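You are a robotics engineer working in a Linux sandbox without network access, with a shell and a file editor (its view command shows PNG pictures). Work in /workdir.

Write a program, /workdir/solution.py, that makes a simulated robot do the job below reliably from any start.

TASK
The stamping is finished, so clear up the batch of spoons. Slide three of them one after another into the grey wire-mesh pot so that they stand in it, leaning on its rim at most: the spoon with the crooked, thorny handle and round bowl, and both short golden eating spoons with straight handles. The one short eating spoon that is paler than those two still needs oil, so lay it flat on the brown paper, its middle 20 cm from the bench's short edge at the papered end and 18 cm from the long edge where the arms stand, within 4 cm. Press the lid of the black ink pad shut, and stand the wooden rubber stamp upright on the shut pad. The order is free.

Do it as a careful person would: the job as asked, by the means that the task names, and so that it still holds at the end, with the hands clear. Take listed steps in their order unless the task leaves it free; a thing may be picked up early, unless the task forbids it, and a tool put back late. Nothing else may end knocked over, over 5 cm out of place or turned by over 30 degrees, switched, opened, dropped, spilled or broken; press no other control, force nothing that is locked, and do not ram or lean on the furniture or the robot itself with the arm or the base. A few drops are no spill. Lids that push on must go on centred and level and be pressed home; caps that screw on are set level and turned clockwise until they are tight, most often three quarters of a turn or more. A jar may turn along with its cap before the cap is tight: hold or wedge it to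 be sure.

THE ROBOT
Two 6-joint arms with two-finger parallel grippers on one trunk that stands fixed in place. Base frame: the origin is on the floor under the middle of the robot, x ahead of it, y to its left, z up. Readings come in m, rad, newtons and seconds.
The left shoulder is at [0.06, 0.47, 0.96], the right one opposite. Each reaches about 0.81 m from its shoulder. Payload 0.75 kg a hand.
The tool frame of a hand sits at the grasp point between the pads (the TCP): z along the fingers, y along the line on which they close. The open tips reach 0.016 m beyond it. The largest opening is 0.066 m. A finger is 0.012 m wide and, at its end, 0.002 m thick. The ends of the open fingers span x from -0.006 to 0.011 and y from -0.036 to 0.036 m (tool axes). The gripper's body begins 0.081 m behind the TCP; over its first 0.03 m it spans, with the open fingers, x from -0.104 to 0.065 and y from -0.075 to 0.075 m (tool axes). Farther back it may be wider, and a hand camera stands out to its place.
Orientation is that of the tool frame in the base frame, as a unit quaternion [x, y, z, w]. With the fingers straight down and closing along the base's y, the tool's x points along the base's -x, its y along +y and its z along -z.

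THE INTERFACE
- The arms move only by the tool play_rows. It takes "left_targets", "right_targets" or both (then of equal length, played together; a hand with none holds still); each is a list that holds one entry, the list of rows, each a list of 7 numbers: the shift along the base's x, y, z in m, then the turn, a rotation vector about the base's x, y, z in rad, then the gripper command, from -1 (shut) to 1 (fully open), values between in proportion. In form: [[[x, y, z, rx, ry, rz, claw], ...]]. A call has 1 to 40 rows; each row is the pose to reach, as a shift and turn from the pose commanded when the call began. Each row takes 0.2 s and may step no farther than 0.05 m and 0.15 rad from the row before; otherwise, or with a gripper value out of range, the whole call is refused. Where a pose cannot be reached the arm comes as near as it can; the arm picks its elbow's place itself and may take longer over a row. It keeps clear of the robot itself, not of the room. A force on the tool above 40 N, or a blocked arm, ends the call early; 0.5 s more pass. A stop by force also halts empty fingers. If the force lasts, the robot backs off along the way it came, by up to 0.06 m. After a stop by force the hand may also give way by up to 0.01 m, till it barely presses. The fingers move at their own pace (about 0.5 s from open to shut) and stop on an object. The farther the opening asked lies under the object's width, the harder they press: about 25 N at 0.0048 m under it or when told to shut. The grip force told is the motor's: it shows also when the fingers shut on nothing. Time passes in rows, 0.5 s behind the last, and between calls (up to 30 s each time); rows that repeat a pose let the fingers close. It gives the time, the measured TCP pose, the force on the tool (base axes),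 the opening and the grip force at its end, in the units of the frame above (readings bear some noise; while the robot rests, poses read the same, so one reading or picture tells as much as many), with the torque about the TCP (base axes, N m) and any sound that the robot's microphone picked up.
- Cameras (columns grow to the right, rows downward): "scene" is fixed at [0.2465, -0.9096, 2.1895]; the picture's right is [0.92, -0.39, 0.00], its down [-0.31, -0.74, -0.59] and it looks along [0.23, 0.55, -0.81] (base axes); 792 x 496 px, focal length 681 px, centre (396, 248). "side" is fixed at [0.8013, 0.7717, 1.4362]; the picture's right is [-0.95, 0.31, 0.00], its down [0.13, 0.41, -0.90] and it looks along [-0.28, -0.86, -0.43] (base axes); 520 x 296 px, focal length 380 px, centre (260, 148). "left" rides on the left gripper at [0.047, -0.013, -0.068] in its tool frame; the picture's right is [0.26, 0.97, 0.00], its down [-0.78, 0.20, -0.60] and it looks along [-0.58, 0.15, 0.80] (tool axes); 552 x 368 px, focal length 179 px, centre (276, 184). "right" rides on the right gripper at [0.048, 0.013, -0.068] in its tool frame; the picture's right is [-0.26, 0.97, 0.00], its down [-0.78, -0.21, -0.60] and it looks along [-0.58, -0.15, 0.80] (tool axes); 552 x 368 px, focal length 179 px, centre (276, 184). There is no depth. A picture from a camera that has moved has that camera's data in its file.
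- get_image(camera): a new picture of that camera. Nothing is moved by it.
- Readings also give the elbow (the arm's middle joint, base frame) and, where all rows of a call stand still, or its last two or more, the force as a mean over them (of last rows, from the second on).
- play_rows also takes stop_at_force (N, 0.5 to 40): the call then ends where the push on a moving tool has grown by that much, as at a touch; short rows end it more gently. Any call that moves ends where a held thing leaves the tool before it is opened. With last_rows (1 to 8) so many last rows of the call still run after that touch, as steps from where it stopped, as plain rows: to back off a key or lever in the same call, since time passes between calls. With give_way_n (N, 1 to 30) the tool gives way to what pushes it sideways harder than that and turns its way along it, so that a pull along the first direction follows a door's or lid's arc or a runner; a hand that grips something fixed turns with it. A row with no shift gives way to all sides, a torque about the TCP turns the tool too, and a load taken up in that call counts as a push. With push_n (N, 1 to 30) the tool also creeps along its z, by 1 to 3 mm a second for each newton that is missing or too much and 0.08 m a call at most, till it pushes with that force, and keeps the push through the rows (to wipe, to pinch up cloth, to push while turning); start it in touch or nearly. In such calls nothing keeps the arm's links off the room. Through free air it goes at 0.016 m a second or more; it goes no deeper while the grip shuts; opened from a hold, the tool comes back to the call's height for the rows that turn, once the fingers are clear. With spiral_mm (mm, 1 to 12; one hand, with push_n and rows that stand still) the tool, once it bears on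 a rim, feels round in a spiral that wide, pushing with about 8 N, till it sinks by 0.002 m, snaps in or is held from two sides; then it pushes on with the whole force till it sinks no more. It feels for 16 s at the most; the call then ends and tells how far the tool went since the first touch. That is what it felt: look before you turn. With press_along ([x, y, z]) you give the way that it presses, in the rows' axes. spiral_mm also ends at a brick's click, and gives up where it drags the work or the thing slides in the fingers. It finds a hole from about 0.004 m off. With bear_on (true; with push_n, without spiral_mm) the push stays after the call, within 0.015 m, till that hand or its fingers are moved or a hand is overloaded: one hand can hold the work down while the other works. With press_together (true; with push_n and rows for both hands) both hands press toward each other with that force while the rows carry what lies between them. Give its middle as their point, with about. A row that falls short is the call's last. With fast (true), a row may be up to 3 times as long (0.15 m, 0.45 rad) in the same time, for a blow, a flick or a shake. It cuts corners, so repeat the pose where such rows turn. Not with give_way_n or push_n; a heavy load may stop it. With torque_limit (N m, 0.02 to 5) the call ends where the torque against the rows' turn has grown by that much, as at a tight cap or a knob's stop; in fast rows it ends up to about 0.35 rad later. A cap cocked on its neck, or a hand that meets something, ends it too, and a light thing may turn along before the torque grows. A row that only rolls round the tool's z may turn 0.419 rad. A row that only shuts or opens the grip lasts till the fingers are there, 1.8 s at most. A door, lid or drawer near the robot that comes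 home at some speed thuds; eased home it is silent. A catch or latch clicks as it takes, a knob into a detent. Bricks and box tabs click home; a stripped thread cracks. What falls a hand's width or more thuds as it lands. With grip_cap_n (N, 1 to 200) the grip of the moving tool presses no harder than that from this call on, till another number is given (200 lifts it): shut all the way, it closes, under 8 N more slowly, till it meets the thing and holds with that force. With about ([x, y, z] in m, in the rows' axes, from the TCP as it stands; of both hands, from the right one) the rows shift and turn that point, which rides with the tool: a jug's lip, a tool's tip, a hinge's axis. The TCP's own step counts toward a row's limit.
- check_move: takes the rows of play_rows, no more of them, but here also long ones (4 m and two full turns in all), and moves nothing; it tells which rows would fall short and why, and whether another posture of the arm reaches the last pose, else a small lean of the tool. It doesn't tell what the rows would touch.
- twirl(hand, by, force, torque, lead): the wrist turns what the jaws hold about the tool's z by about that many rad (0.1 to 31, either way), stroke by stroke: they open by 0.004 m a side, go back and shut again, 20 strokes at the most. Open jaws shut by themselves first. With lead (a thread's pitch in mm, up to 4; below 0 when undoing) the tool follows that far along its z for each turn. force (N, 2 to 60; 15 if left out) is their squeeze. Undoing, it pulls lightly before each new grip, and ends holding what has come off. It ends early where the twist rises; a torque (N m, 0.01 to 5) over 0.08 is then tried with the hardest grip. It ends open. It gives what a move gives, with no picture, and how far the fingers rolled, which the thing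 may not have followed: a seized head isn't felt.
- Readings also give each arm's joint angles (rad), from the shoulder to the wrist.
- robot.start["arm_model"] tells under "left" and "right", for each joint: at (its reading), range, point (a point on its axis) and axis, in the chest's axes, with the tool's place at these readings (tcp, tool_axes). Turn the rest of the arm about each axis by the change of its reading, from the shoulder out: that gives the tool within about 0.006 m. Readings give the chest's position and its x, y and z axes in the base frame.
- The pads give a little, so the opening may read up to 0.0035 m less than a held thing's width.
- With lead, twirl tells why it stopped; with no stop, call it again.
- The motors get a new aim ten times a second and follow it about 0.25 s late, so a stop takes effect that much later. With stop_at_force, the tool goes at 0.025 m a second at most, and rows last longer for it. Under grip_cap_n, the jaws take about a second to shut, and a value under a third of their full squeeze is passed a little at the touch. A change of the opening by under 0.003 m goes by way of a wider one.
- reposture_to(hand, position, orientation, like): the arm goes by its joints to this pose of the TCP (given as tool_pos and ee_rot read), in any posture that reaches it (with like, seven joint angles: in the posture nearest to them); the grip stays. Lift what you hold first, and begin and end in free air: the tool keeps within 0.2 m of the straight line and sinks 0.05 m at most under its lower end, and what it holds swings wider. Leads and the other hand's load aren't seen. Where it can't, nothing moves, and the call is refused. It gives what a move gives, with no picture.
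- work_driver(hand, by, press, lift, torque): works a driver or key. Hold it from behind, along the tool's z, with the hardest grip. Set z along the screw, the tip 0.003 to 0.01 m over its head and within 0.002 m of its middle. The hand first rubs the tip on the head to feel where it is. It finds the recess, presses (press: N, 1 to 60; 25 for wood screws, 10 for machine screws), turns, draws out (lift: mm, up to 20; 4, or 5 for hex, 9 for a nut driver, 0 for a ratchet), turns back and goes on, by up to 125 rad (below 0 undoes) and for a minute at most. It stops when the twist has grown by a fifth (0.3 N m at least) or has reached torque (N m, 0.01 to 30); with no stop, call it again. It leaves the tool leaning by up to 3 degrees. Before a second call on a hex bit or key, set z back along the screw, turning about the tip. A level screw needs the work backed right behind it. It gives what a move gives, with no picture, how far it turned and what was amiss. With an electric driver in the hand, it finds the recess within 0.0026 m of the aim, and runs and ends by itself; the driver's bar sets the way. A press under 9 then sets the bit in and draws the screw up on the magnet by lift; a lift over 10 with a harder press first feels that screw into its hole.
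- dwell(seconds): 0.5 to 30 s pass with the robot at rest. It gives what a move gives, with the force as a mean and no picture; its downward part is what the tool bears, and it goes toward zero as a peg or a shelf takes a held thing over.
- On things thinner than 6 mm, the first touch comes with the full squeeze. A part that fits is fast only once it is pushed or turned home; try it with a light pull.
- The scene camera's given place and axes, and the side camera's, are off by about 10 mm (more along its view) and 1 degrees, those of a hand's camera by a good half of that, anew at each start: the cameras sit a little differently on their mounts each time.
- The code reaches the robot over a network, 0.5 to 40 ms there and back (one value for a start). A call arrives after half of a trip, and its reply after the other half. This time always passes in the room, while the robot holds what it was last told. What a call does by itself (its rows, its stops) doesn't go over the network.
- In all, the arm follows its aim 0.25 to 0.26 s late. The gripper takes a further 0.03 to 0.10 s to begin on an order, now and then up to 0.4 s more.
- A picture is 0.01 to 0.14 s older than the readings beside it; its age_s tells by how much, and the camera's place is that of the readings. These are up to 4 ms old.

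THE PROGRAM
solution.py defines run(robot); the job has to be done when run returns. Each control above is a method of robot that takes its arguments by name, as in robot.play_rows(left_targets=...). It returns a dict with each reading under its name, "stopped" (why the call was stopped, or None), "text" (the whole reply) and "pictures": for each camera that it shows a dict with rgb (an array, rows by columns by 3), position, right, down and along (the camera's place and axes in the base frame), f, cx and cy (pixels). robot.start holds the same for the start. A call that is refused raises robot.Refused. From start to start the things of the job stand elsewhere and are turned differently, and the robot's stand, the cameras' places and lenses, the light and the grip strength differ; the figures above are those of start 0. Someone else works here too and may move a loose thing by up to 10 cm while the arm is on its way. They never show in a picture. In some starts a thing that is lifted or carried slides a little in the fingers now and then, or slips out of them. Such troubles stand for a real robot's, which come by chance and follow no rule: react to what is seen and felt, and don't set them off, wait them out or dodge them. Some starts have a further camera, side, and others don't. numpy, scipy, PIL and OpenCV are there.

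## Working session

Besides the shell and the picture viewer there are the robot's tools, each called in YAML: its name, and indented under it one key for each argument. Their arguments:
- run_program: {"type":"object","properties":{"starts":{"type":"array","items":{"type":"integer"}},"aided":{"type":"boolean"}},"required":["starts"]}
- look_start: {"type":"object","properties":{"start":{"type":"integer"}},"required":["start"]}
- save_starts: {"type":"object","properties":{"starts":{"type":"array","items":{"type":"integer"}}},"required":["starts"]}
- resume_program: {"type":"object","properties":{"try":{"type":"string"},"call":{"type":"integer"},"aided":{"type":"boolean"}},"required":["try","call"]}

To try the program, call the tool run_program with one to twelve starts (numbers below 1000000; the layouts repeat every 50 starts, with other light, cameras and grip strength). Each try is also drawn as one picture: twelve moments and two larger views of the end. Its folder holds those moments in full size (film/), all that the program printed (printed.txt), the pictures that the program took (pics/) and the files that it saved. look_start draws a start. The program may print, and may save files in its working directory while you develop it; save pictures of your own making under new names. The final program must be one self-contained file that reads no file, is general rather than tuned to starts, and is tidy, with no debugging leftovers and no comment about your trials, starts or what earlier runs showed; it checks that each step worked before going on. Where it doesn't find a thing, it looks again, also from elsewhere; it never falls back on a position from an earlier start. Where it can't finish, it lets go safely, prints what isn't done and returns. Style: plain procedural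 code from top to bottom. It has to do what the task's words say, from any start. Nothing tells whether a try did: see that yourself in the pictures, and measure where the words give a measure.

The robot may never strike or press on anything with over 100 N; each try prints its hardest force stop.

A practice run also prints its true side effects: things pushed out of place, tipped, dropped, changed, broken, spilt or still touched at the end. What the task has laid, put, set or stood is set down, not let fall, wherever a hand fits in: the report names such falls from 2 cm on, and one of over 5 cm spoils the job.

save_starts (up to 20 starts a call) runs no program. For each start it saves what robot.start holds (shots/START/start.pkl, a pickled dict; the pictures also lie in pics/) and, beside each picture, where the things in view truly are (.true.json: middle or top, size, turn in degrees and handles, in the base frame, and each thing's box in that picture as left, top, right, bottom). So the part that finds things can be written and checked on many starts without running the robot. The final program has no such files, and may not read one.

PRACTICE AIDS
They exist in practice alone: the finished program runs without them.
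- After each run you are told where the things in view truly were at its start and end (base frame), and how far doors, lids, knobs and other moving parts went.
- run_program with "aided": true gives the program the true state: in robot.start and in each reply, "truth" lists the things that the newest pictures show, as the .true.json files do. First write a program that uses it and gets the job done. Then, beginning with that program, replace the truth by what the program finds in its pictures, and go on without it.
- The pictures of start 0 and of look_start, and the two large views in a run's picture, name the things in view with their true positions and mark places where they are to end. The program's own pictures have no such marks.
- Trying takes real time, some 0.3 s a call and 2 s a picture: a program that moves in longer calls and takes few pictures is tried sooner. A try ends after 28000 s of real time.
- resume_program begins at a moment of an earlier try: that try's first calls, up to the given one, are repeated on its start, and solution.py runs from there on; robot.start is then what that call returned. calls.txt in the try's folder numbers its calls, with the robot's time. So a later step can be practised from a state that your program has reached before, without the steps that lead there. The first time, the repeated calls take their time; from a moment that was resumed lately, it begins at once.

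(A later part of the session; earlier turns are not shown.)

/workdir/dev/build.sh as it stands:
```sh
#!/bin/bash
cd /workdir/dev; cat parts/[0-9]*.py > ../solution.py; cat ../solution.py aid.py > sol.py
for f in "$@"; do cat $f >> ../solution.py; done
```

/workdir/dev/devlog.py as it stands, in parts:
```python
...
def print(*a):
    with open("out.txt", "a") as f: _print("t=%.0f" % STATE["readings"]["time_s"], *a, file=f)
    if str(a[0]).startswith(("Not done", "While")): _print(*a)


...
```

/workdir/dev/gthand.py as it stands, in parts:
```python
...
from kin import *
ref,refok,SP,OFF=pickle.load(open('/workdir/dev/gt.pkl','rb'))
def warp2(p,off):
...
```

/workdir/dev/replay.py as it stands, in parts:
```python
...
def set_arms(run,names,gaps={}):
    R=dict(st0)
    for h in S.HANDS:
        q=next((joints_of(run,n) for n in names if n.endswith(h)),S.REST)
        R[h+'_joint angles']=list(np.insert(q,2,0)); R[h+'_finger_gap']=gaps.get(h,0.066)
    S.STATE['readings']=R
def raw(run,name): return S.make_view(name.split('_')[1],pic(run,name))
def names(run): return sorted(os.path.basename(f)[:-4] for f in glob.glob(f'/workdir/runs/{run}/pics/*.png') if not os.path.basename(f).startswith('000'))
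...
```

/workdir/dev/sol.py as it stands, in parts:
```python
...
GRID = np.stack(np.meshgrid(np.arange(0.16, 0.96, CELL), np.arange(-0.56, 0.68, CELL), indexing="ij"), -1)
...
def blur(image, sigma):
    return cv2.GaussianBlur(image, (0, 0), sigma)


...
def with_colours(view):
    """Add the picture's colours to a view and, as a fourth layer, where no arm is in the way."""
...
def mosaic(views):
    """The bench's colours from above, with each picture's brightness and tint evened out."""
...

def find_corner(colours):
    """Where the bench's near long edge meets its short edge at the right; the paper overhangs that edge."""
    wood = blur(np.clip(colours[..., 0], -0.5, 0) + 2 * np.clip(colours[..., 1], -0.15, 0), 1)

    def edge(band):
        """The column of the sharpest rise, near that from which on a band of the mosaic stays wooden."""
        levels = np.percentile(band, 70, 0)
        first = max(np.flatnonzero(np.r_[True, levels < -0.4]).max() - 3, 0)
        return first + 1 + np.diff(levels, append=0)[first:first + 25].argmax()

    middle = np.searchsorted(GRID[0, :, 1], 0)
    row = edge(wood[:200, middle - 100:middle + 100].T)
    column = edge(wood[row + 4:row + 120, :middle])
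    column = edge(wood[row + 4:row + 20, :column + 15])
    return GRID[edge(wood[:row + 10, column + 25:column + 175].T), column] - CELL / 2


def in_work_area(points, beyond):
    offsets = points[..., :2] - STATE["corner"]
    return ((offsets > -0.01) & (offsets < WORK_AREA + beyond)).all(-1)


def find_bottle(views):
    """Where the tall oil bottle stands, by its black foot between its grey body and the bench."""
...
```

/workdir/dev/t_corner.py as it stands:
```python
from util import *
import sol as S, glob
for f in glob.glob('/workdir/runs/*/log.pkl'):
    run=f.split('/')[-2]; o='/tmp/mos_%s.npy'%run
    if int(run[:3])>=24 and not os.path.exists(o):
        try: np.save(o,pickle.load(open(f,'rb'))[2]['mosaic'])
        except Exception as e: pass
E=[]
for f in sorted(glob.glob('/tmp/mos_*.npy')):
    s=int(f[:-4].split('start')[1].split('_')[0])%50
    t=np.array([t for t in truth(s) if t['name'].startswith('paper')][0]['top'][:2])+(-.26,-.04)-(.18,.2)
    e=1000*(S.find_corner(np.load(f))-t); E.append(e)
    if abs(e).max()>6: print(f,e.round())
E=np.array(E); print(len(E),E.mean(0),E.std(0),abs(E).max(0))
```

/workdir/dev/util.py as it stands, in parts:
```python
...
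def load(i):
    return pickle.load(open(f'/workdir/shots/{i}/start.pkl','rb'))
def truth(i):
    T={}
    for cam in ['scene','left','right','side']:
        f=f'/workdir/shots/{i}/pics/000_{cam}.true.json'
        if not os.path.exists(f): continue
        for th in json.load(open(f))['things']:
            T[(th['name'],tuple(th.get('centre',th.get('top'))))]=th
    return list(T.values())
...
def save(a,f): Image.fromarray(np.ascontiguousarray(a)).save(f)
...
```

View /tmp/showmos.png

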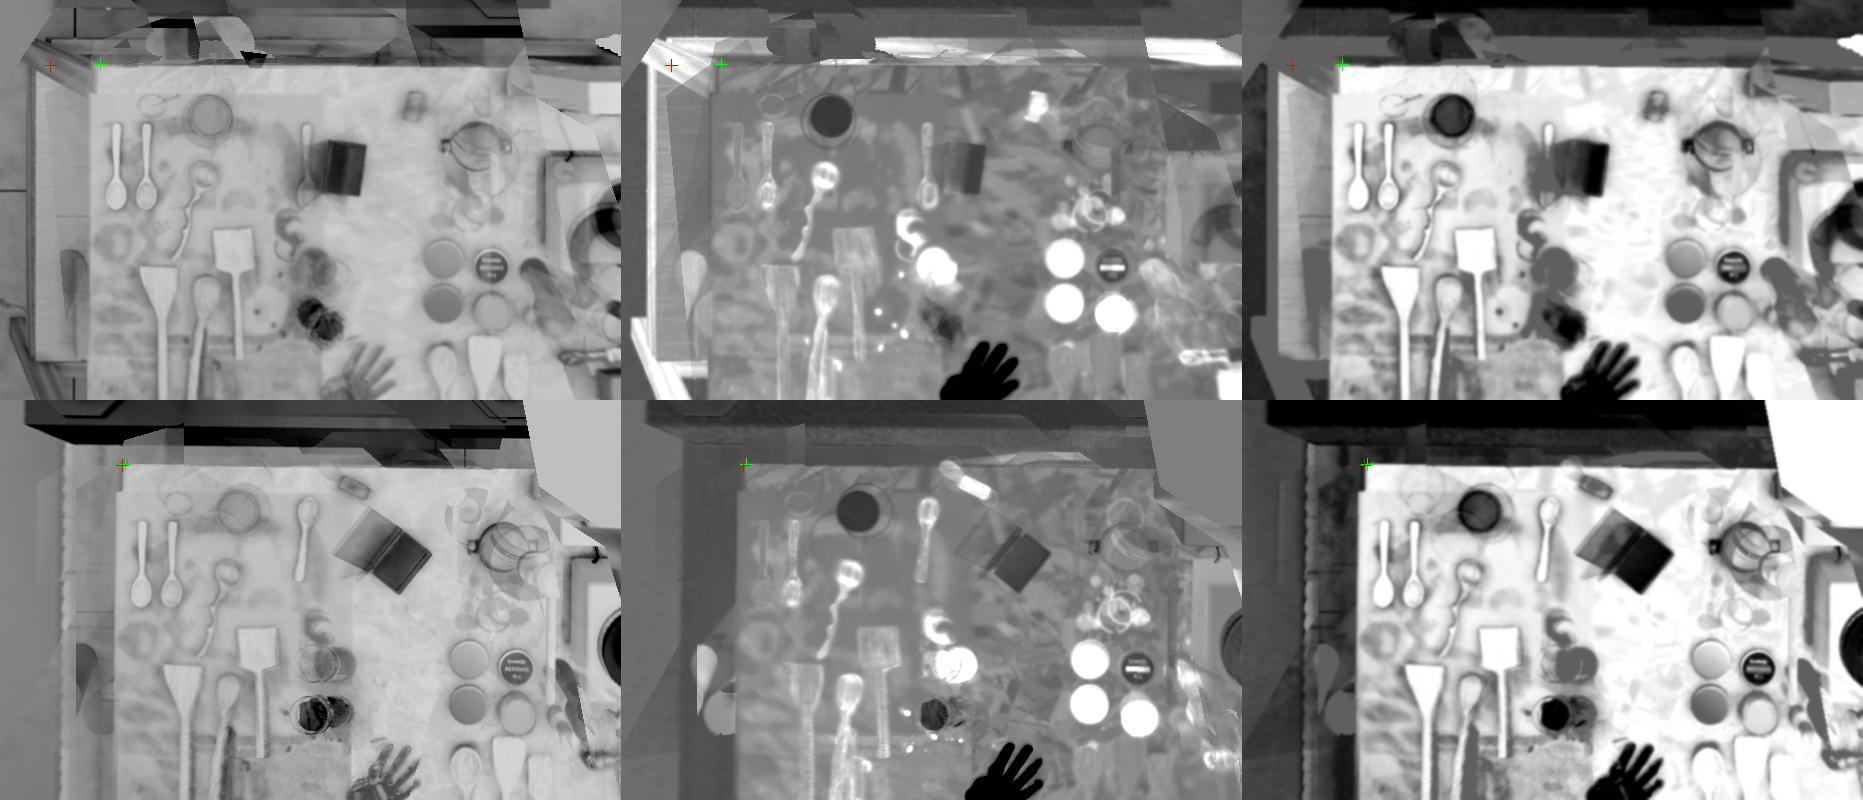

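```bash
cd /workdir/dev; ls /tmp/mos_*.npy | sed 's/.*start//; s/[_.].*//' | awk '{print $1%50}' | sort -n | uniq | tr '\n' ' '; echo; ls /workdir/runs | sed 's/_start.*//' | sort | uniq -c | tail -25; ls /workdir/shots | wc -l
cat > /tmp/prof.py <<'E'
import sys; sys.path.insert(0,'/workdir/dev')
from util import *
import sol as S, glob, cv2
tiles=[]
seen=set()
for f in sorted(glob.glob('/tmp/mos_*.npy'))[::-1]:
    m=np.load(f); n=int(f[:-4].split('start')[1].split('_')[0]); s=n%50
    g=np.clip((m[:330:2,:160:2,0]+1.3)/1.7,0,1)
    im=np.ascontiguousarray((g[...,None].repeat(3,2)*255).astype(np.uint8))
    cv2.putText(im,str(n),(2,160),0,0.45,(0,255,255),1)
    tiles.append((s,cv2.resize(im,None,fx=1.3,fy=1.3)))
tiles=[t for s,t in sorted(tiles,key=lambda a:a[0])]
while len(tiles)%17: tiles.append(0*tiles[0])
cv2.imwrite('/tmp/showmos.png',np.vstack([np.hstack(tiles[i:i+17]) for i in range(0,len(tiles),17)]))
E
python3 /tmp/prof.py
```

```text
0 1 3 4 5 6 7 8 9 10 11 12 13 14 15 16 17 18 19 20 21 22 23 24 25 26 27 28 29 30 31 32 33 34 35 36 37 38 39 40 42 43 44 46 47 48 49 
      1 021
      1 022
      4 023
      3 024
      4 025
      4 026
      4 027
      1 028
      1 029
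      4 030
      2 031
      4 032
      4 033
      6 034
      3 035
      1 036
      1 037
      2 038
      2 039
      1 040
      6 041
      6 042
      8 043
     12 044
     12 045
50
```

View /tmp/showmos.png

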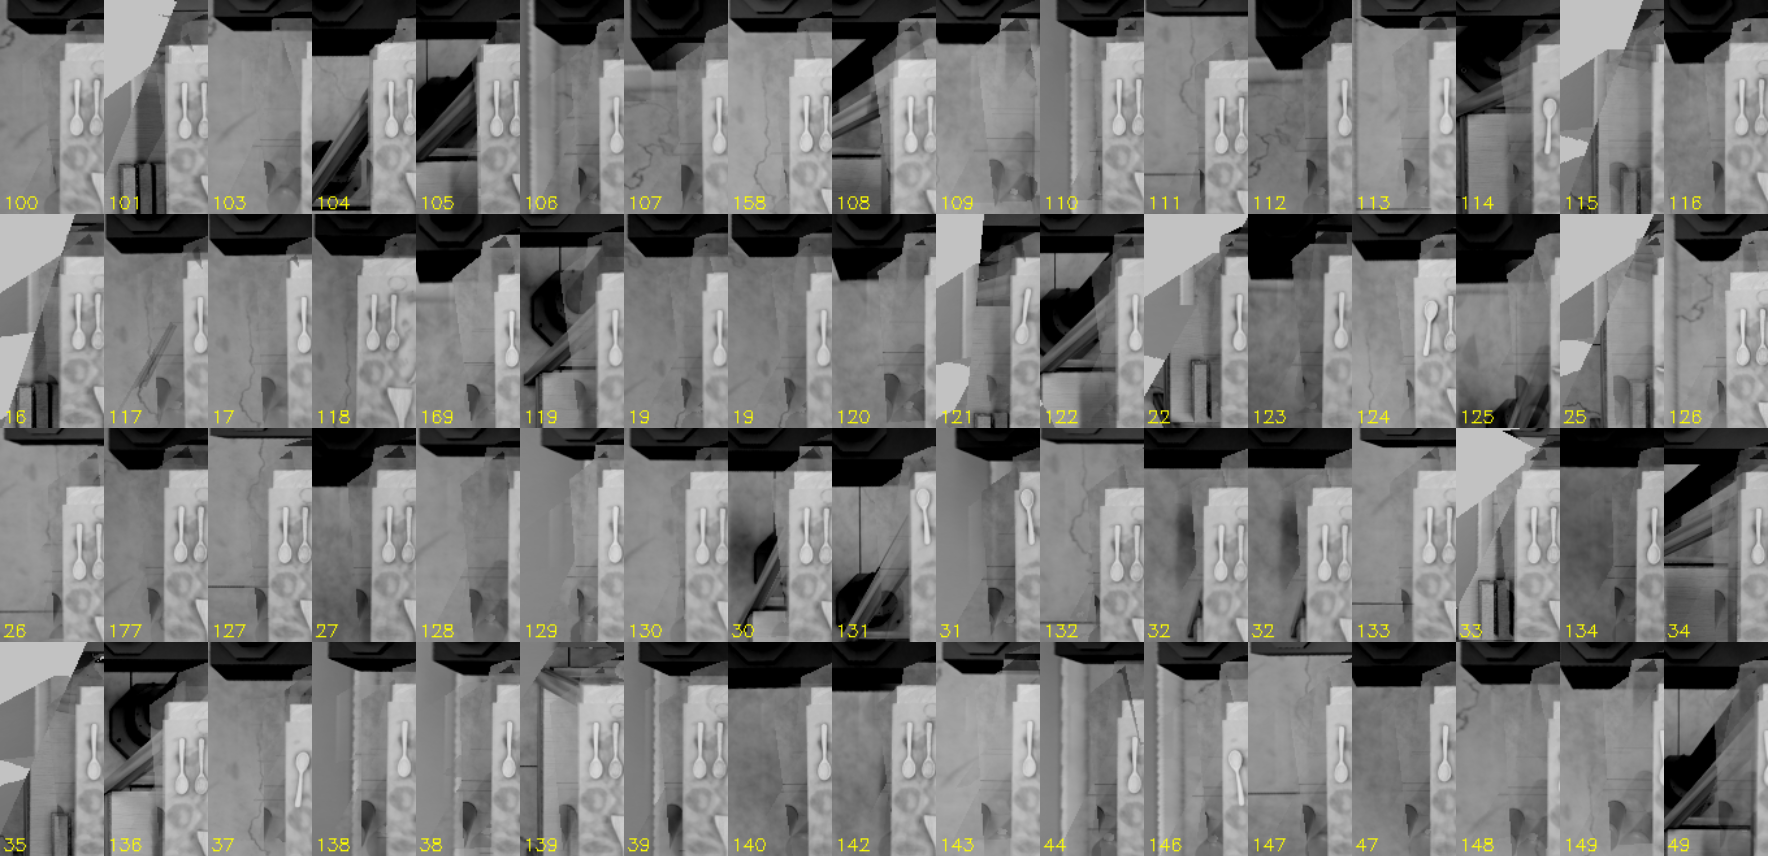

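```bash
cd /workdir/dev; cat > /tmp/prof2.py <<'E'
import sys; sys.path.insert(0,'/workdir/dev')
from util import *
import sol as S, glob, cv2
import matplotlib; matplotlib.use('Agg')
import matplotlib.pyplot as plt
fig,ax=plt.subplots(4,1,figsize=(16,13))
for f in sorted(glob.glob('/tmp/mos_*.npy')):
    m=np.load(f); n=int(f[:-4].split('start')[1].split('_')[0]); s=n%50
    t=np.array([t for t in truth(s) if t['name'].startswith('paper')][0]['top'][:2])+(-.26,-.04)-(.18,.2)
    r,c=np.round((t-S.GRID[0,0])/S.CELL).astype(int)
    wood = S.blur(np.clip(m[..., 0], -0.7, 0.1) + 2 * np.clip(m[..., 1], -0.15, 0), 1)
    rise=np.zeros_like(wood); rise[:,3:-3]=wood[:,6:]-wood[:,:-6]
    x=np.arange(wood.shape[1])-c
    kw=dict(lw=2,color='r') if n==139 else dict(lw=0.5)
    ax[0].plot(x,np.percentile(rise[r+30:r+200],30,0),**kw)
    ax[1].plot(x,np.percentile(rise[r+3:r+22],30,0),**kw)
    ax[2].plot(x,wood[r+3:r+6].mean(0)-wood[r-6:r-3].mean(0),**kw)
    ax[3].plot(x,np.percentile(wood[r+3:r+22],50,0),**kw)
for a in ax: a.set_xlim(-130,250); a.grid()
plt.tight_layout(); plt.savefig('/tmp/prof.png',dpi=90)
E
python3 /tmp/prof2.py
```

```text
Traceback (most recent call last):
  File "/tmp/prof2.py", line 4, in <module>
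    import matplotlib; matplotlib.use('Agg')
    ^^^^^^^^^^^^^^^^^
ModuleNotFoundError: No module named 'matplotlib'
```

```bash
cd /workdir/dev; cat > /tmp/prof2.py <<'E'
import sys; sys.path.insert(0,'/workdir/dev')
from util import *
import sol as S, glob, cv2
im=np.full((4*280,1560,3),255,np.uint8)
def plot(k,x,y,n):
    p=np.stack([(x+130)*4, k*280+180-y*200],1).astype(np.int32)
    col=(0,0,255) if n==139 else tuple(int(v) for v in np.random.RandomState(n).randint(0,200,3))
    cv2.polylines(im,[p],False,col,2 if n==139 else 1)
for k in range(4):
    for v in (-.4,-.2,0,.2,.4,.6): cv2.line(im,(0,int(k*280+180-v*200)),(1560,int(k*280+180-v*200)),(220,220,220) if v else (0,0,0))
cv2.line(im,(520,0),(520,1120),(0,0,0))
for f in sorted(glob.glob('/tmp/mos_*.npy')):
    m=np.load(f); n=int(f[:-4].split('start')[1].split('_')[0]); s=n%50
    t=np.array([t for t in truth(s) if t['name'].startswith('paper')][0]['top'][:2])+(-.26,-.04)-(.18,.2)
    r,c=np.round((t-S.GRID[0,0])/S.CELL).astype(int)
    wood = S.blur(np.clip(m[..., 0], -0.7, 0.1) + 2 * np.clip(m[..., 1], -0.15, 0), 1)
    rise=np.zeros_like(wood); rise[:,3:-3]=wood[:,6:]-wood[:,:-6]
    x=np.arange(wood.shape[1])-c
    plot(0,x,np.percentile(rise[r+30:r+200],30,0),n)
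    plot(1,x,np.percentile(rise[r+3:r+22],30,0),n)
    plot(2,x,wood[r+3:r+6].mean(0)-wood[r-6:r-3].mean(0),n)
    plot(3,x,np.percentile(wood[r+3:r+22],50,0)+0.4,n)
cv2.imwrite('/tmp/prof.png',im)
E
python3 /tmp/prof2.py
```

```text
(no output)
```

View /tmp/prof.png

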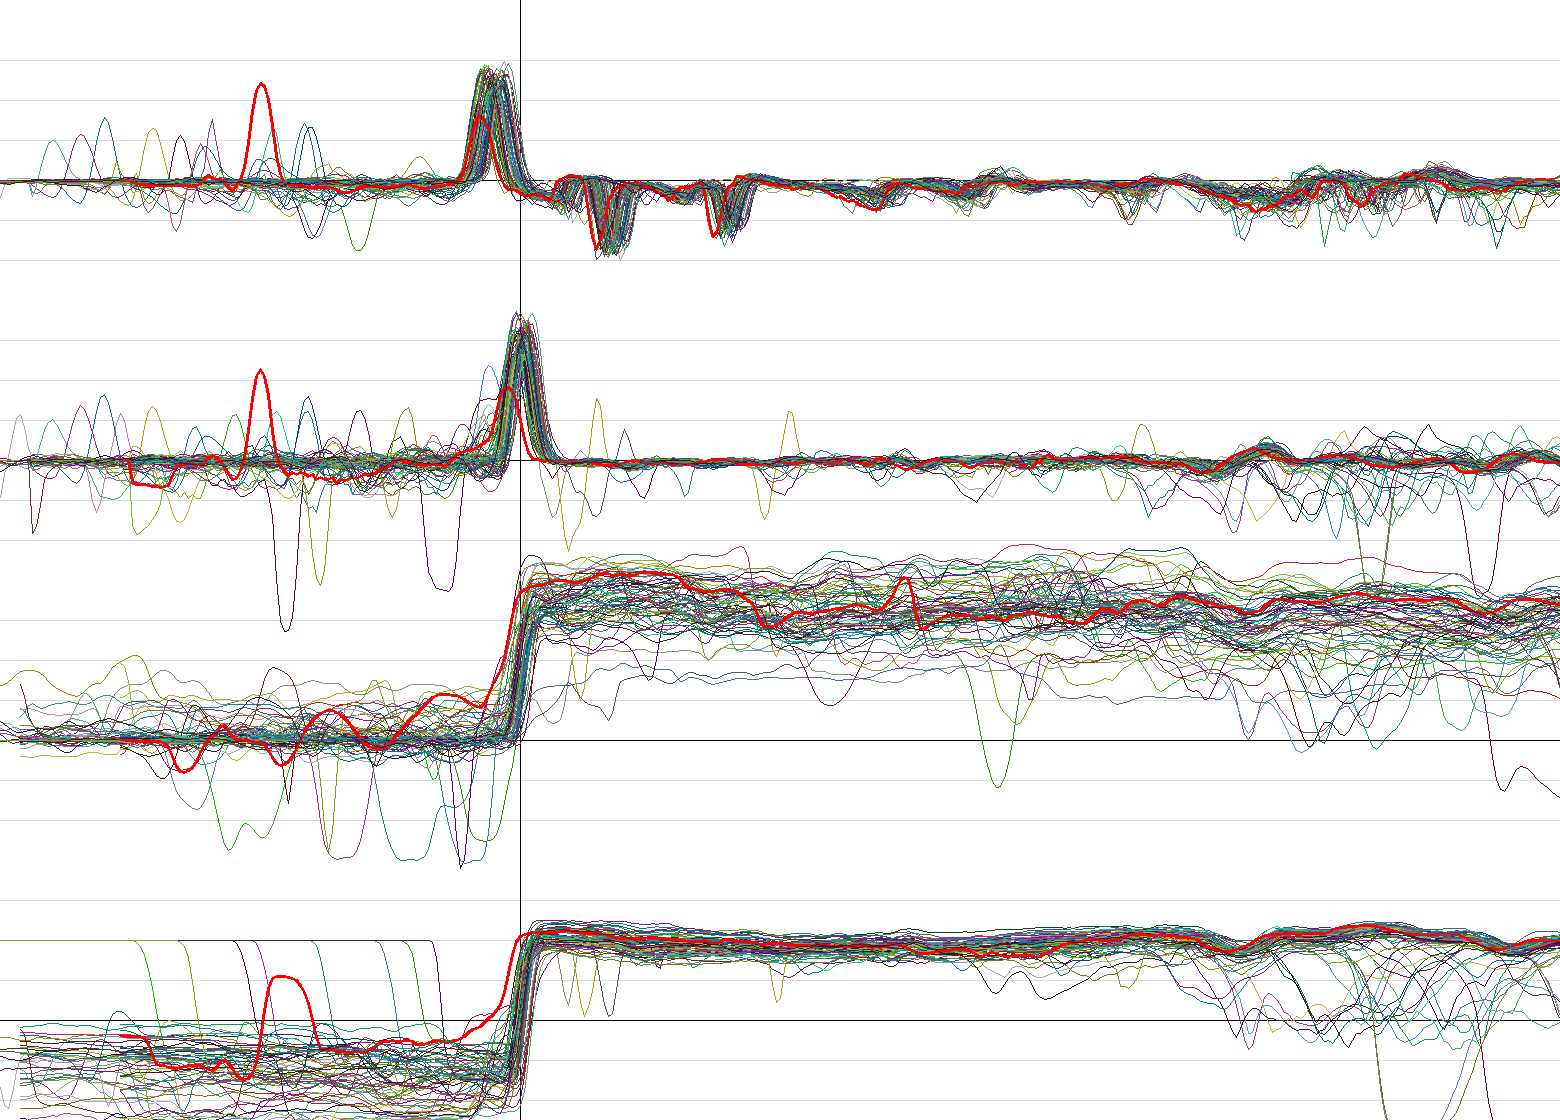

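```bash
cd /workdir/dev; cat > /tmp/e1.py <<'E'
import sys,re; sys.path.insert(0,'/workdir/dev')
f='/workdir/dev/parts/45_find.py'; s=open(f).read()
a=s.index('def find_corner'); b=s.index('def in_work_area')
s=s[:a]+'''def find_corner(colours):
    """Where the bench's near long edge ends and its short edge begins, which the paper overhangs farther back."""
    wood = blur(np.clip(colours[..., 0], -0.7, 0.1) + 2 * np.clip(colours[..., 1], -0.15, 0), 1)
    ahead, leftward = (np.roll(wood, -2, axis) - np.roll(wood, 2, axis) for axis in (0, 1))

    def mean_over(values, rows, columns):
        """For each cell, the mean over a box that lies at these offsets from it."""
        size = (columns[1] - columns[0], rows[1] - rows[0])
        return np.roll(cv2.blur(values, size, anchor=(0, 0)), (-rows[0], -columns[0]), (0, 1))

    long_edge, short_edge = np.clip(ahead, 0, 0.3), np.clip(leftward, 0, 0.3)
    match = (mean_over(long_edge, (0, 1), (2, 40)) + mean_over(long_edge, (0, 1), (40, 200))
             - mean_over(long_edge, (0, 1), (-40, -2)) + mean_over(short_edge, (3, 22), (0, 1))
             + mean_over(cv2.dilate(short_edge, np.ones((1, 7))), (30, 200), (-7, -6))
             + mean_over(np.minimum(wood, -0.1), (3, 22), (3, 100)))
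    match = match[10:200, 10:np.searchsorted(GRID[0, :, 1], 0)]
    row, column = np.add(np.unravel_index(match.argmax(), match.shape), 10)
    column += np.median(leftward[row + 4:row + 20, column - 4:column + 5], 0).argmax() - 4
    row += np.median(ahead[row - 4:row + 5, column + 25:column + 175], 1).argmax() - 4
    return GRID[row, column]


'''+s[b:]
open(f,'w').write(s)
E
python3 /tmp/e1.py; cat parts/[0-9]*.py aid.py > sol.py; python3 t_corner.py
cat > t_margin.py <<'E'
from util import *
import sol as S, glob, inspect
src=inspect.getsource(S.find_corner).replace("    row, column = np.add","    KEEP['m']=match\n    row, column = np.add")
S.KEEP={}; exec(src,S.__dict__)
out=[]
for f in sorted(glob.glob(sys.argv[1] if len(sys.argv)>1 else '/tmp/mos_*.npy')):
    s=int(f[:-4].split('start')[1].split('_')[0])%50
    t=np.array([t for t in truth(s) if t['name'].startswith('paper')][0]['top'][:2])+(-.26,-.04)-(.18,.2)
    e=S.find_corner(np.load(f))-t; m=S.KEEP['m']
    d=np.linalg.norm(S.GRID[10:10+m.shape[0],10:10+m.shape[1]]-t,axis=-1)
    far=np.where(d>0.025,m,-9); k=np.unravel_index(far.argmax(),m.shape)
    out.append((round(float(m[d<=0.025].max()-far.max()),2),round(float(m.max()),2),f[5:-4],(1000*(S.GRID[k[0]+10,k[1]+10]-t)).round(),(1000*e).round()))
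for o in sorted(out,key=lambda o:o[0])[:12]: print(*o)
print('median margin',np.median([o[0] for o in out]),'least peak',min(o[1] for o in out),len(out))
E
python3 t_margin.py
```

```text
/tmp/mos_024_start17.npy [8. 2.]
/tmp/mos_032_start37.npy [8. 0.]
/tmp/mos_035_start142.npy [ 6. -2.]
/tmp/mos_041_start105.npy [2. 6.]
/tmp/mos_042_start124.npy [8. 2.]
/tmp/mos_044_start112.npy [0. 6.]
/tmp/mos_044_start117.npy [6. 4.]
/tmp/mos_045_start115.npy [8. 0.]
68 [0.8529 0.3235] [3.3662 2.6482] [8. 6.]
Traceback (most recent call last):
  File "/workdir/dev/t_margin.py", line 6, in <module>
    for f in sorted(glob.glob(sys.argv[1] if len(sys.argv)>1 else '/tmp/mos_*.npy')):
                                                 ^^^
NameError: name 'sys' is not defined. Did you forget to import 'sys'?
```

```bash
cd /workdir/dev; sed -n 195,235p parts/45_find.py; cat replay.py | head -60; cat parts/35_survey.py | head -120
```

```text
    checked = list(KINDS)[:list(KINDS).index(names[0])] + [name for name in KINDS if KINDS[name] == kind] + ["bottle"]
    taken = [WORLD[name] for name in checked if seen(name) and name not in held_names()]
    found = distinct(fits + search(kind, colours, past_pot(views)), taken)
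    if kind == "eating spoon" and "golden from" not in STATE and len(found) >= 3:
        STATE["golden from"] = np.mean(sorted(yellowness(fit, colours) for fit in found[:3])[:2])
    for name in sorted(names, key=lambda name: name in potted):
        fitting = [k for k, fit in enumerate(found) if may_be(name, fit, colours)]
        if fitting and (name not in potted or found[fitting[0]]["score"] > 0.55):
            note(name, found.pop(fitting[0]))
        elif kind in OUTLINE and name in WORLD and name != "pale spoon" and seen("pot"):
            fit = fit_in_pot(WORLD[name], views)
            if fit["score"] > LEAST_LIFTED or name in potted:
                note(name, fit if fit["score"] > LEAST_LIFTED else {})


def find_things(views):
    """Find all things anew. Those not found count as unseen, but are still steered clear of."""
    colours = mosaic(views)
    if "mosaic" not in STATE:
        STATE["mosaic"], STATE["corner"] = colours, find_corner(colours)
        note("clutter", {"kind": "clutter", "place": on_bench(STATE["corner"]), "axes": np.eye(3)})
        note("bottle", {"kind": "bottle", "place": find_bottle(views), "axes": np.eye(3)})
    for kind in dict.fromkeys(KINDS.values()):
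        find_kind(kind, colours, views)
        if kind == "pad" and seen("pad") and WORLD["pad"]["lid"] > 0.5:
            lid = carried(WORLD["pad"], lid_spheres(WORLD["pad"]["lid"]))
            views = [blot_out(view, lid + (0, 0, 0, 0.003)) for view in views]
            colours = mosaic(views)
    if "backdrop" not in STATE and seen(*KINDS):
        STATE["backdrop"] = [blot_out(view, thing_spheres("bottle", "clutter") + (0, 0, 0, 0.015)) for view in views]
    elif "backdrop" not in STATE and STATE["troubles"] < 2:
        raise Trouble("not all things have been found")


def confirm(thing, fit, least, views):
    """Take a fit over if it is clear; else keep its pictures for the next search."""
    if fit["score"] < least:
        STATE["doubts"] += views
        thing["seen"] = False
        raise Trouble("the %s is not seen where it should be" % thing["name"])
# offline replay of a clean run from its saved pictures
from util import *
import sol as S, glob
st0=load(0); S.STATE['readings']=st0; S.set_up_arms(st0)
def nominal(hand,run):
    p=json.load(open(f'/workdir/shots/0/pics/000_{hand}.json'))
    place,axes=S.forward(hand,np.array(st0[hand+'_joint angles'])[S.JOINTS])
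    ca=S.Rotation.from_matrix(np.array([p['right'],p['down'],p['along']]).T).as_matrix()
    return axes.T@(np.array(p['position'])-place),axes.T@ca
def pic(run,name):
    p=json.load(open(f'/workdir/runs/{run}/pics/{name}.json')); p['rgb']=np.array(Image.open(f'/workdir/runs/{run}/pics/{name}.png').convert('RGB')); return p
def joints_of(run,name):
    hand=name.split('_')[1]; p=pic(run,name); mp,ma=nominal(hand,run)
    axes=S.Rotation.from_matrix(np.array([p['right'],p['down'],p['along']]).T).as_matrix()@ma.T
    keep=S.ARM[hand]['offset']; S.ARM[hand]['offset']=np.zeros(6)
    q=S.inverse(hand,np.array(p['position'])-axes@mp,axes,-0.6); S.ARM[hand]['offset']=keep
    return q
def set_arms(run,names,gaps={}):
    R=dict(st0)
    for h in S.HANDS:
        q=next((joints_of(run,n) for n in names if n.endswith(h)),S.REST)
        R[h+'_joint angles']=list(np.insert(q,2,0)); R[h+'_finger_gap']=gaps.get(h,0.066)
    S.STATE['readings']=R
def raw(run,name): return S.make_view(name.split('_')[1],pic(run,name))
def names(run): return sorted(os.path.basename(f)[:-4] for f in glob.glob(f'/workdir/runs/{run}/pics/*.png') if not os.path.basename(f).startswith('000'))
def survey_views(run,ns):
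    V=[]
    for n in ns: set_arms(run,[n]); V.append(raw(run,n))
    if 'map' in S.STATE: return [S.placed(v) for v in V[-1:]+V[:-1]]
    for h in S.HANDS: S.calibrate_mount(h,[v for v in V if v['camera']==h])
    return [S.with_colours(v) for v in S.calibrate_arms(V[-1],V[:-1])]
def first(run):
    ns=names(run); k=[n.endswith('scene') for n in ns].index(True)
    try: S.find_things(survey_views(run,ns[:k+1]))
    except S.Trouble as e: print('trouble',e)
def together(run,ns,gaps={}):
    set_arms(run,ns,gaps); return [S.placed(raw(run,n)) for n in ns]
def tell(t): return '%s %s yaw %.1f %s score %.2f'%(t['name'],(1000*t['place']).round(1),np.degrees(np.arctan2(t['axes'][1,0],t['axes'][0,0])),'lid %.1f'%np.degrees(t['lid']) if 'lid' in t else '',t.get('score',0))
def draw(view,things,hand=None):
    im=view['rgb'].copy()
    for t in things:
        for p in S.project(view,S.carried(t,S.skin_of(t)[:,:3])): cv2.circle(im,(int(p[0]),int(p[1])),0,(0,255,0),-1)
    if hand:
        for p in S.project(view,S.hand_spheres(hand)[:20,:3]): cv2.circle(im,(int(p[0]),int(p[1])),1,(255,0,0),-1)
    return im
# ---------------------------------------------------------------- surveying

# Joint angles from which a hand sees the bench while all of the arm stays 0.25 m above it.
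SURVEY = {"right": np.array([(0.47, 0.34, 1.05, 0.55, 0.95, 1.89), (0.63, 0.52, 0.56, 0.46, 1.77, 0.69),
                             (1.08, 0.52, 0.53, -0.79, 2.02, -1.16), (0.57, 0.37, 0.78, -0.31, 1.69, -1.52)]),
          "left": np.array([(0.42, 0.07, 1.23, 0.32, 1.46, 0.88), (1.16, 0.53, 0.53, -0.29, 1.83, 0.78),
                            (0.38, 0.42, 0.76, -0.28, 1.52, -1.98), (0.53, 0.1, 1.19, -0.43, 1.81, -1.33),
                            (0.1, -0.5, 1.78, 0.2, 1.61, -0.71)])}


def take(camera):
    return make_view(camera, STATE["robot"].get_image(camera=camera)["pictures"][camera])


def placed(view):
    """The view with its camera's calibrated pose and its colours."""
    return with_colours(register(view) if view["camera"] in HANDS else place_view(view, STATE["scene fix"]))


def look(camera):
    return placed(take(camera))


def move_to(hand, goal):
    travel(hand, goal, None if ARM[hand]["held"] else OPEN_GAP)


def rest(*hands):
    for hand in hands:
        if abs(joints(hand) - REST).max() > 0.1:
            move_to(hand, REST)


def survey():
    """Look the bench over with the empty hands, from other places after each trouble; the first pictures calibrate."""
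    random = np.random.default_rng(STATE["troubles"])
    empty = [hand for hand in HANDS if not ARM[hand]["held"]]
    rest(*empty)
    views = [take(hand) for hand in HANDS if hand not in empty]
    for hand in empty:
        obstacles = np.vstack([thing_spheres(), hand_spheres(other_hand(hand)) + (0, 0, 0, 0.02)])
        for q in SURVEY[hand]:
            q = q + min(STATE["troubles"], 1) * random.uniform(-1, 1, 6) * (0.12, 0, 0, 0, 0, 0.4)
            if travel_room(hand, q, OPEN_GAP, obstacles) > 0.02:
                move_to(hand, q)
                views.append(take(hand))
        rest(hand)
    scene = take("scene")
    if "map" in STATE:
        return [placed(view) for view in [scene] + views]
    for hand in HANDS:
        calibrate_mount(hand, [view for view in views if view["camera"] == hand])
    return [with_colours(view) for view in calibrate_arms(scene, views)]
```

```bash
cd /workdir/dev; sed -i 's/import sol as S, glob, inspect/import sol as S, glob, inspect, sys/' t_margin.py; python3 t_margin.py
cat > /tmp/sceneonly.py <<'E'
import sys; sys.path.insert(0,'/workdir/dev')
from replay import *
for d in sorted(glob.glob('/workdir/runs/04[1-5]_*'))+sorted(glob.glob('/workdir/runs/03[0-9]_*')):
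    run=os.path.basename(d); ns=names(run)
    try: n=next(n for n in ns if n.endswith('scene'))
    except StopIteration: continue
    set_arms(run,[n]); v=S.with_colours(raw(run,n))
    np.save('/tmp/so_%s.npy'%run,S.mosaic([v]))
E
time python3 /tmp/sceneonly.py; sed -i 's/d>0.025/d>R/; s/d<=0.025/d<=R/; s/^out=\[\]/out=[]; R=float(sys.argv[2]) if len(sys.argv)>2 else 0.025/' t_margin.py; python3 t_margin.py '/tmp/so_*.npy' 0.07
```

```text
0.32 1.07 mos_033_start44 [-2. 38.] [-4.  0.]
0.36 1.08 mos_044_start117 [ 4. 50.] [6. 4.]
0.42 1.08 mos_044_start108 [  2. -28.] [-2.  2.]
0.43 0.93 mos_045_start115 [142. -12.] [8. 0.]
0.49 1.06 mos_045_start104 [-6. 46.] [-4.  0.]
0.5 1.07 mos_041_start105 [-2. 50.] [2. 6.]
0.5 1.0 mos_043_start177 [ 50. -12.] [-4. -2.]
0.51 1.07 mos_041_start103 [ 2. 42.] [-2.  2.]
0.52 1.1 mos_045_start110 [-6. 44.] [-2.  2.]
0.52 1.05 mos_045_start138 [136. -16.] [ 2. -4.]
0.53 1.01 mos_044_start101 [26.  4.] [4. 4.]
0.54 1.09 mos_024_start17 [ 8. 28.] [8. 2.]
median margin 0.57 least peak 0.93 68
0.03 0.6 so_045_start139 [ 10. 338.] [ -2. -12.]
0.18 0.6 so_030_start33 [154.  62.] [ 14. -24.]
0.24 0.8 so_045_start115 [138. -32.] [  6. -20.]
0.31 0.88 so_033_start39 [146. -22.] [  6. -10.]
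0.32 0.87 so_032_start38 [156.  10.] [22. 22.]
0.32 0.88 so_038_start39 [146. -22.] [  6. -10.]
0.33 1.06 so_044_start116 [ 22. 322.] [32. -2.]
0.33 0.87 so_045_start138 [ 14. 160.] [18.  8.]
0.36 0.95 so_034_start145 [  6. 308.] [  0. -20.]
0.38 0.99 so_042_start129 [ -8. 196.] [-12. -18.]
0.39 1.02 so_045_start130 [ 10. 212.] [16. -4.]
0.41 1.02 so_041_start106 [ 36. 254.] [42. 26.]
median margin 0.55 least peak 0.6 73
real	0m6.971s
user	0m6.494s
sys	0m0.605s
```

```bash
cd /workdir/dev; ./build.sh; cp ../solution.py v5_clean.py; diff v4_clean.py v5_clean.py; awk 'length>120' ../solution.py | wc -l; wc -l ../solution.py; python3 -c "import ast;ast.parse(open('/workdir/solution.py').read())"
```

```text
1048,1049c1048,1050
<     """Where the bench's near long edge meets its short edge at the right; the paper overhangs that edge."""
<     wood = blur(np.clip(colours[..., 0], -0.5, 0) + 2 * np.clip(colours[..., 1], -0.15, 0), 1)
---
>     """Where the bench's near long edge ends and its short edge begins, which the paper overhangs farther back."""
>     wood = blur(np.clip(colours[..., 0], -0.7, 0.1) + 2 * np.clip(colours[..., 1], -0.15, 0), 1)
>     ahead, leftward = (np.roll(wood, -2, axis) - np.roll(wood, 2, axis) for axis in (0, 1))
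1051,1055c1052,1055
<     def edge(band):
<         """The column of the sharpest rise, near that from which on a band of the mosaic stays wooden."""
<         levels = np.percentile(band, 70, 0)
<         first = max(np.flatnonzero(np.r_[True, levels < -0.4]).max() - 3, 0)
<         return first + 1 + np.diff(levels, append=0)[first:first + 25].argmax()
---
>     def mean_over(values, rows, columns):
>         """For each cell, the mean over a box that lies at these offsets from it."""
>         size = (columns[1] - columns[0], rows[1] - rows[0])
>         return np.roll(cv2.blur(values, size, anchor=(0, 0)), (-rows[0], -columns[0]), (0, 1))
1057,1061c1057,1066
<     middle = np.searchsorted(GRID[0, :, 1], 0)
<     row = edge(wood[:200, middle - 100:middle + 100].T)
<     column = edge(wood[row + 4:row + 120, :middle])
<     column = edge(wood[row + 4:row + 20, :column + 15])
<     return GRID[edge(wood[:row + 10, column + 25:column + 175].T), column] - CELL / 2
---
>     long_edge, short_edge = np.clip(ahead, 0, 0.3), np.clip(leftward, 0, 0.3)
>     match = (mean_over(long_edge, (0, 1), (2, 40)) + mean_over(long_edge, (0, 1), (40, 200))
>              - mean_over(long_edge, (0, 1), (-40, -2)) + mean_over(short_edge, (3, 22), (0, 1))
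>              + mean_over(cv2.dilate(short_edge, np.ones((1, 7))), (30, 200), (-7, -6))
>              + mean_over(np.minimum(wood, -0.1), (3, 22), (3, 100)))
>     match = match[10:200, 10:np.searchsorted(GRID[0, :, 1], 0)]
>     row, column = np.add(np.unravel_index(match.argmax(), match.shape), 10)
>     column += np.median(leftward[row + 4:row + 20, column - 4:column + 5], 0).argmax() - 4
>     row += np.median(ahead[row - 4:row + 5, column + 25:column + 175], 1).argmax() - 4
>     return GRID[row, column]
0
1890 ../solution.py
```

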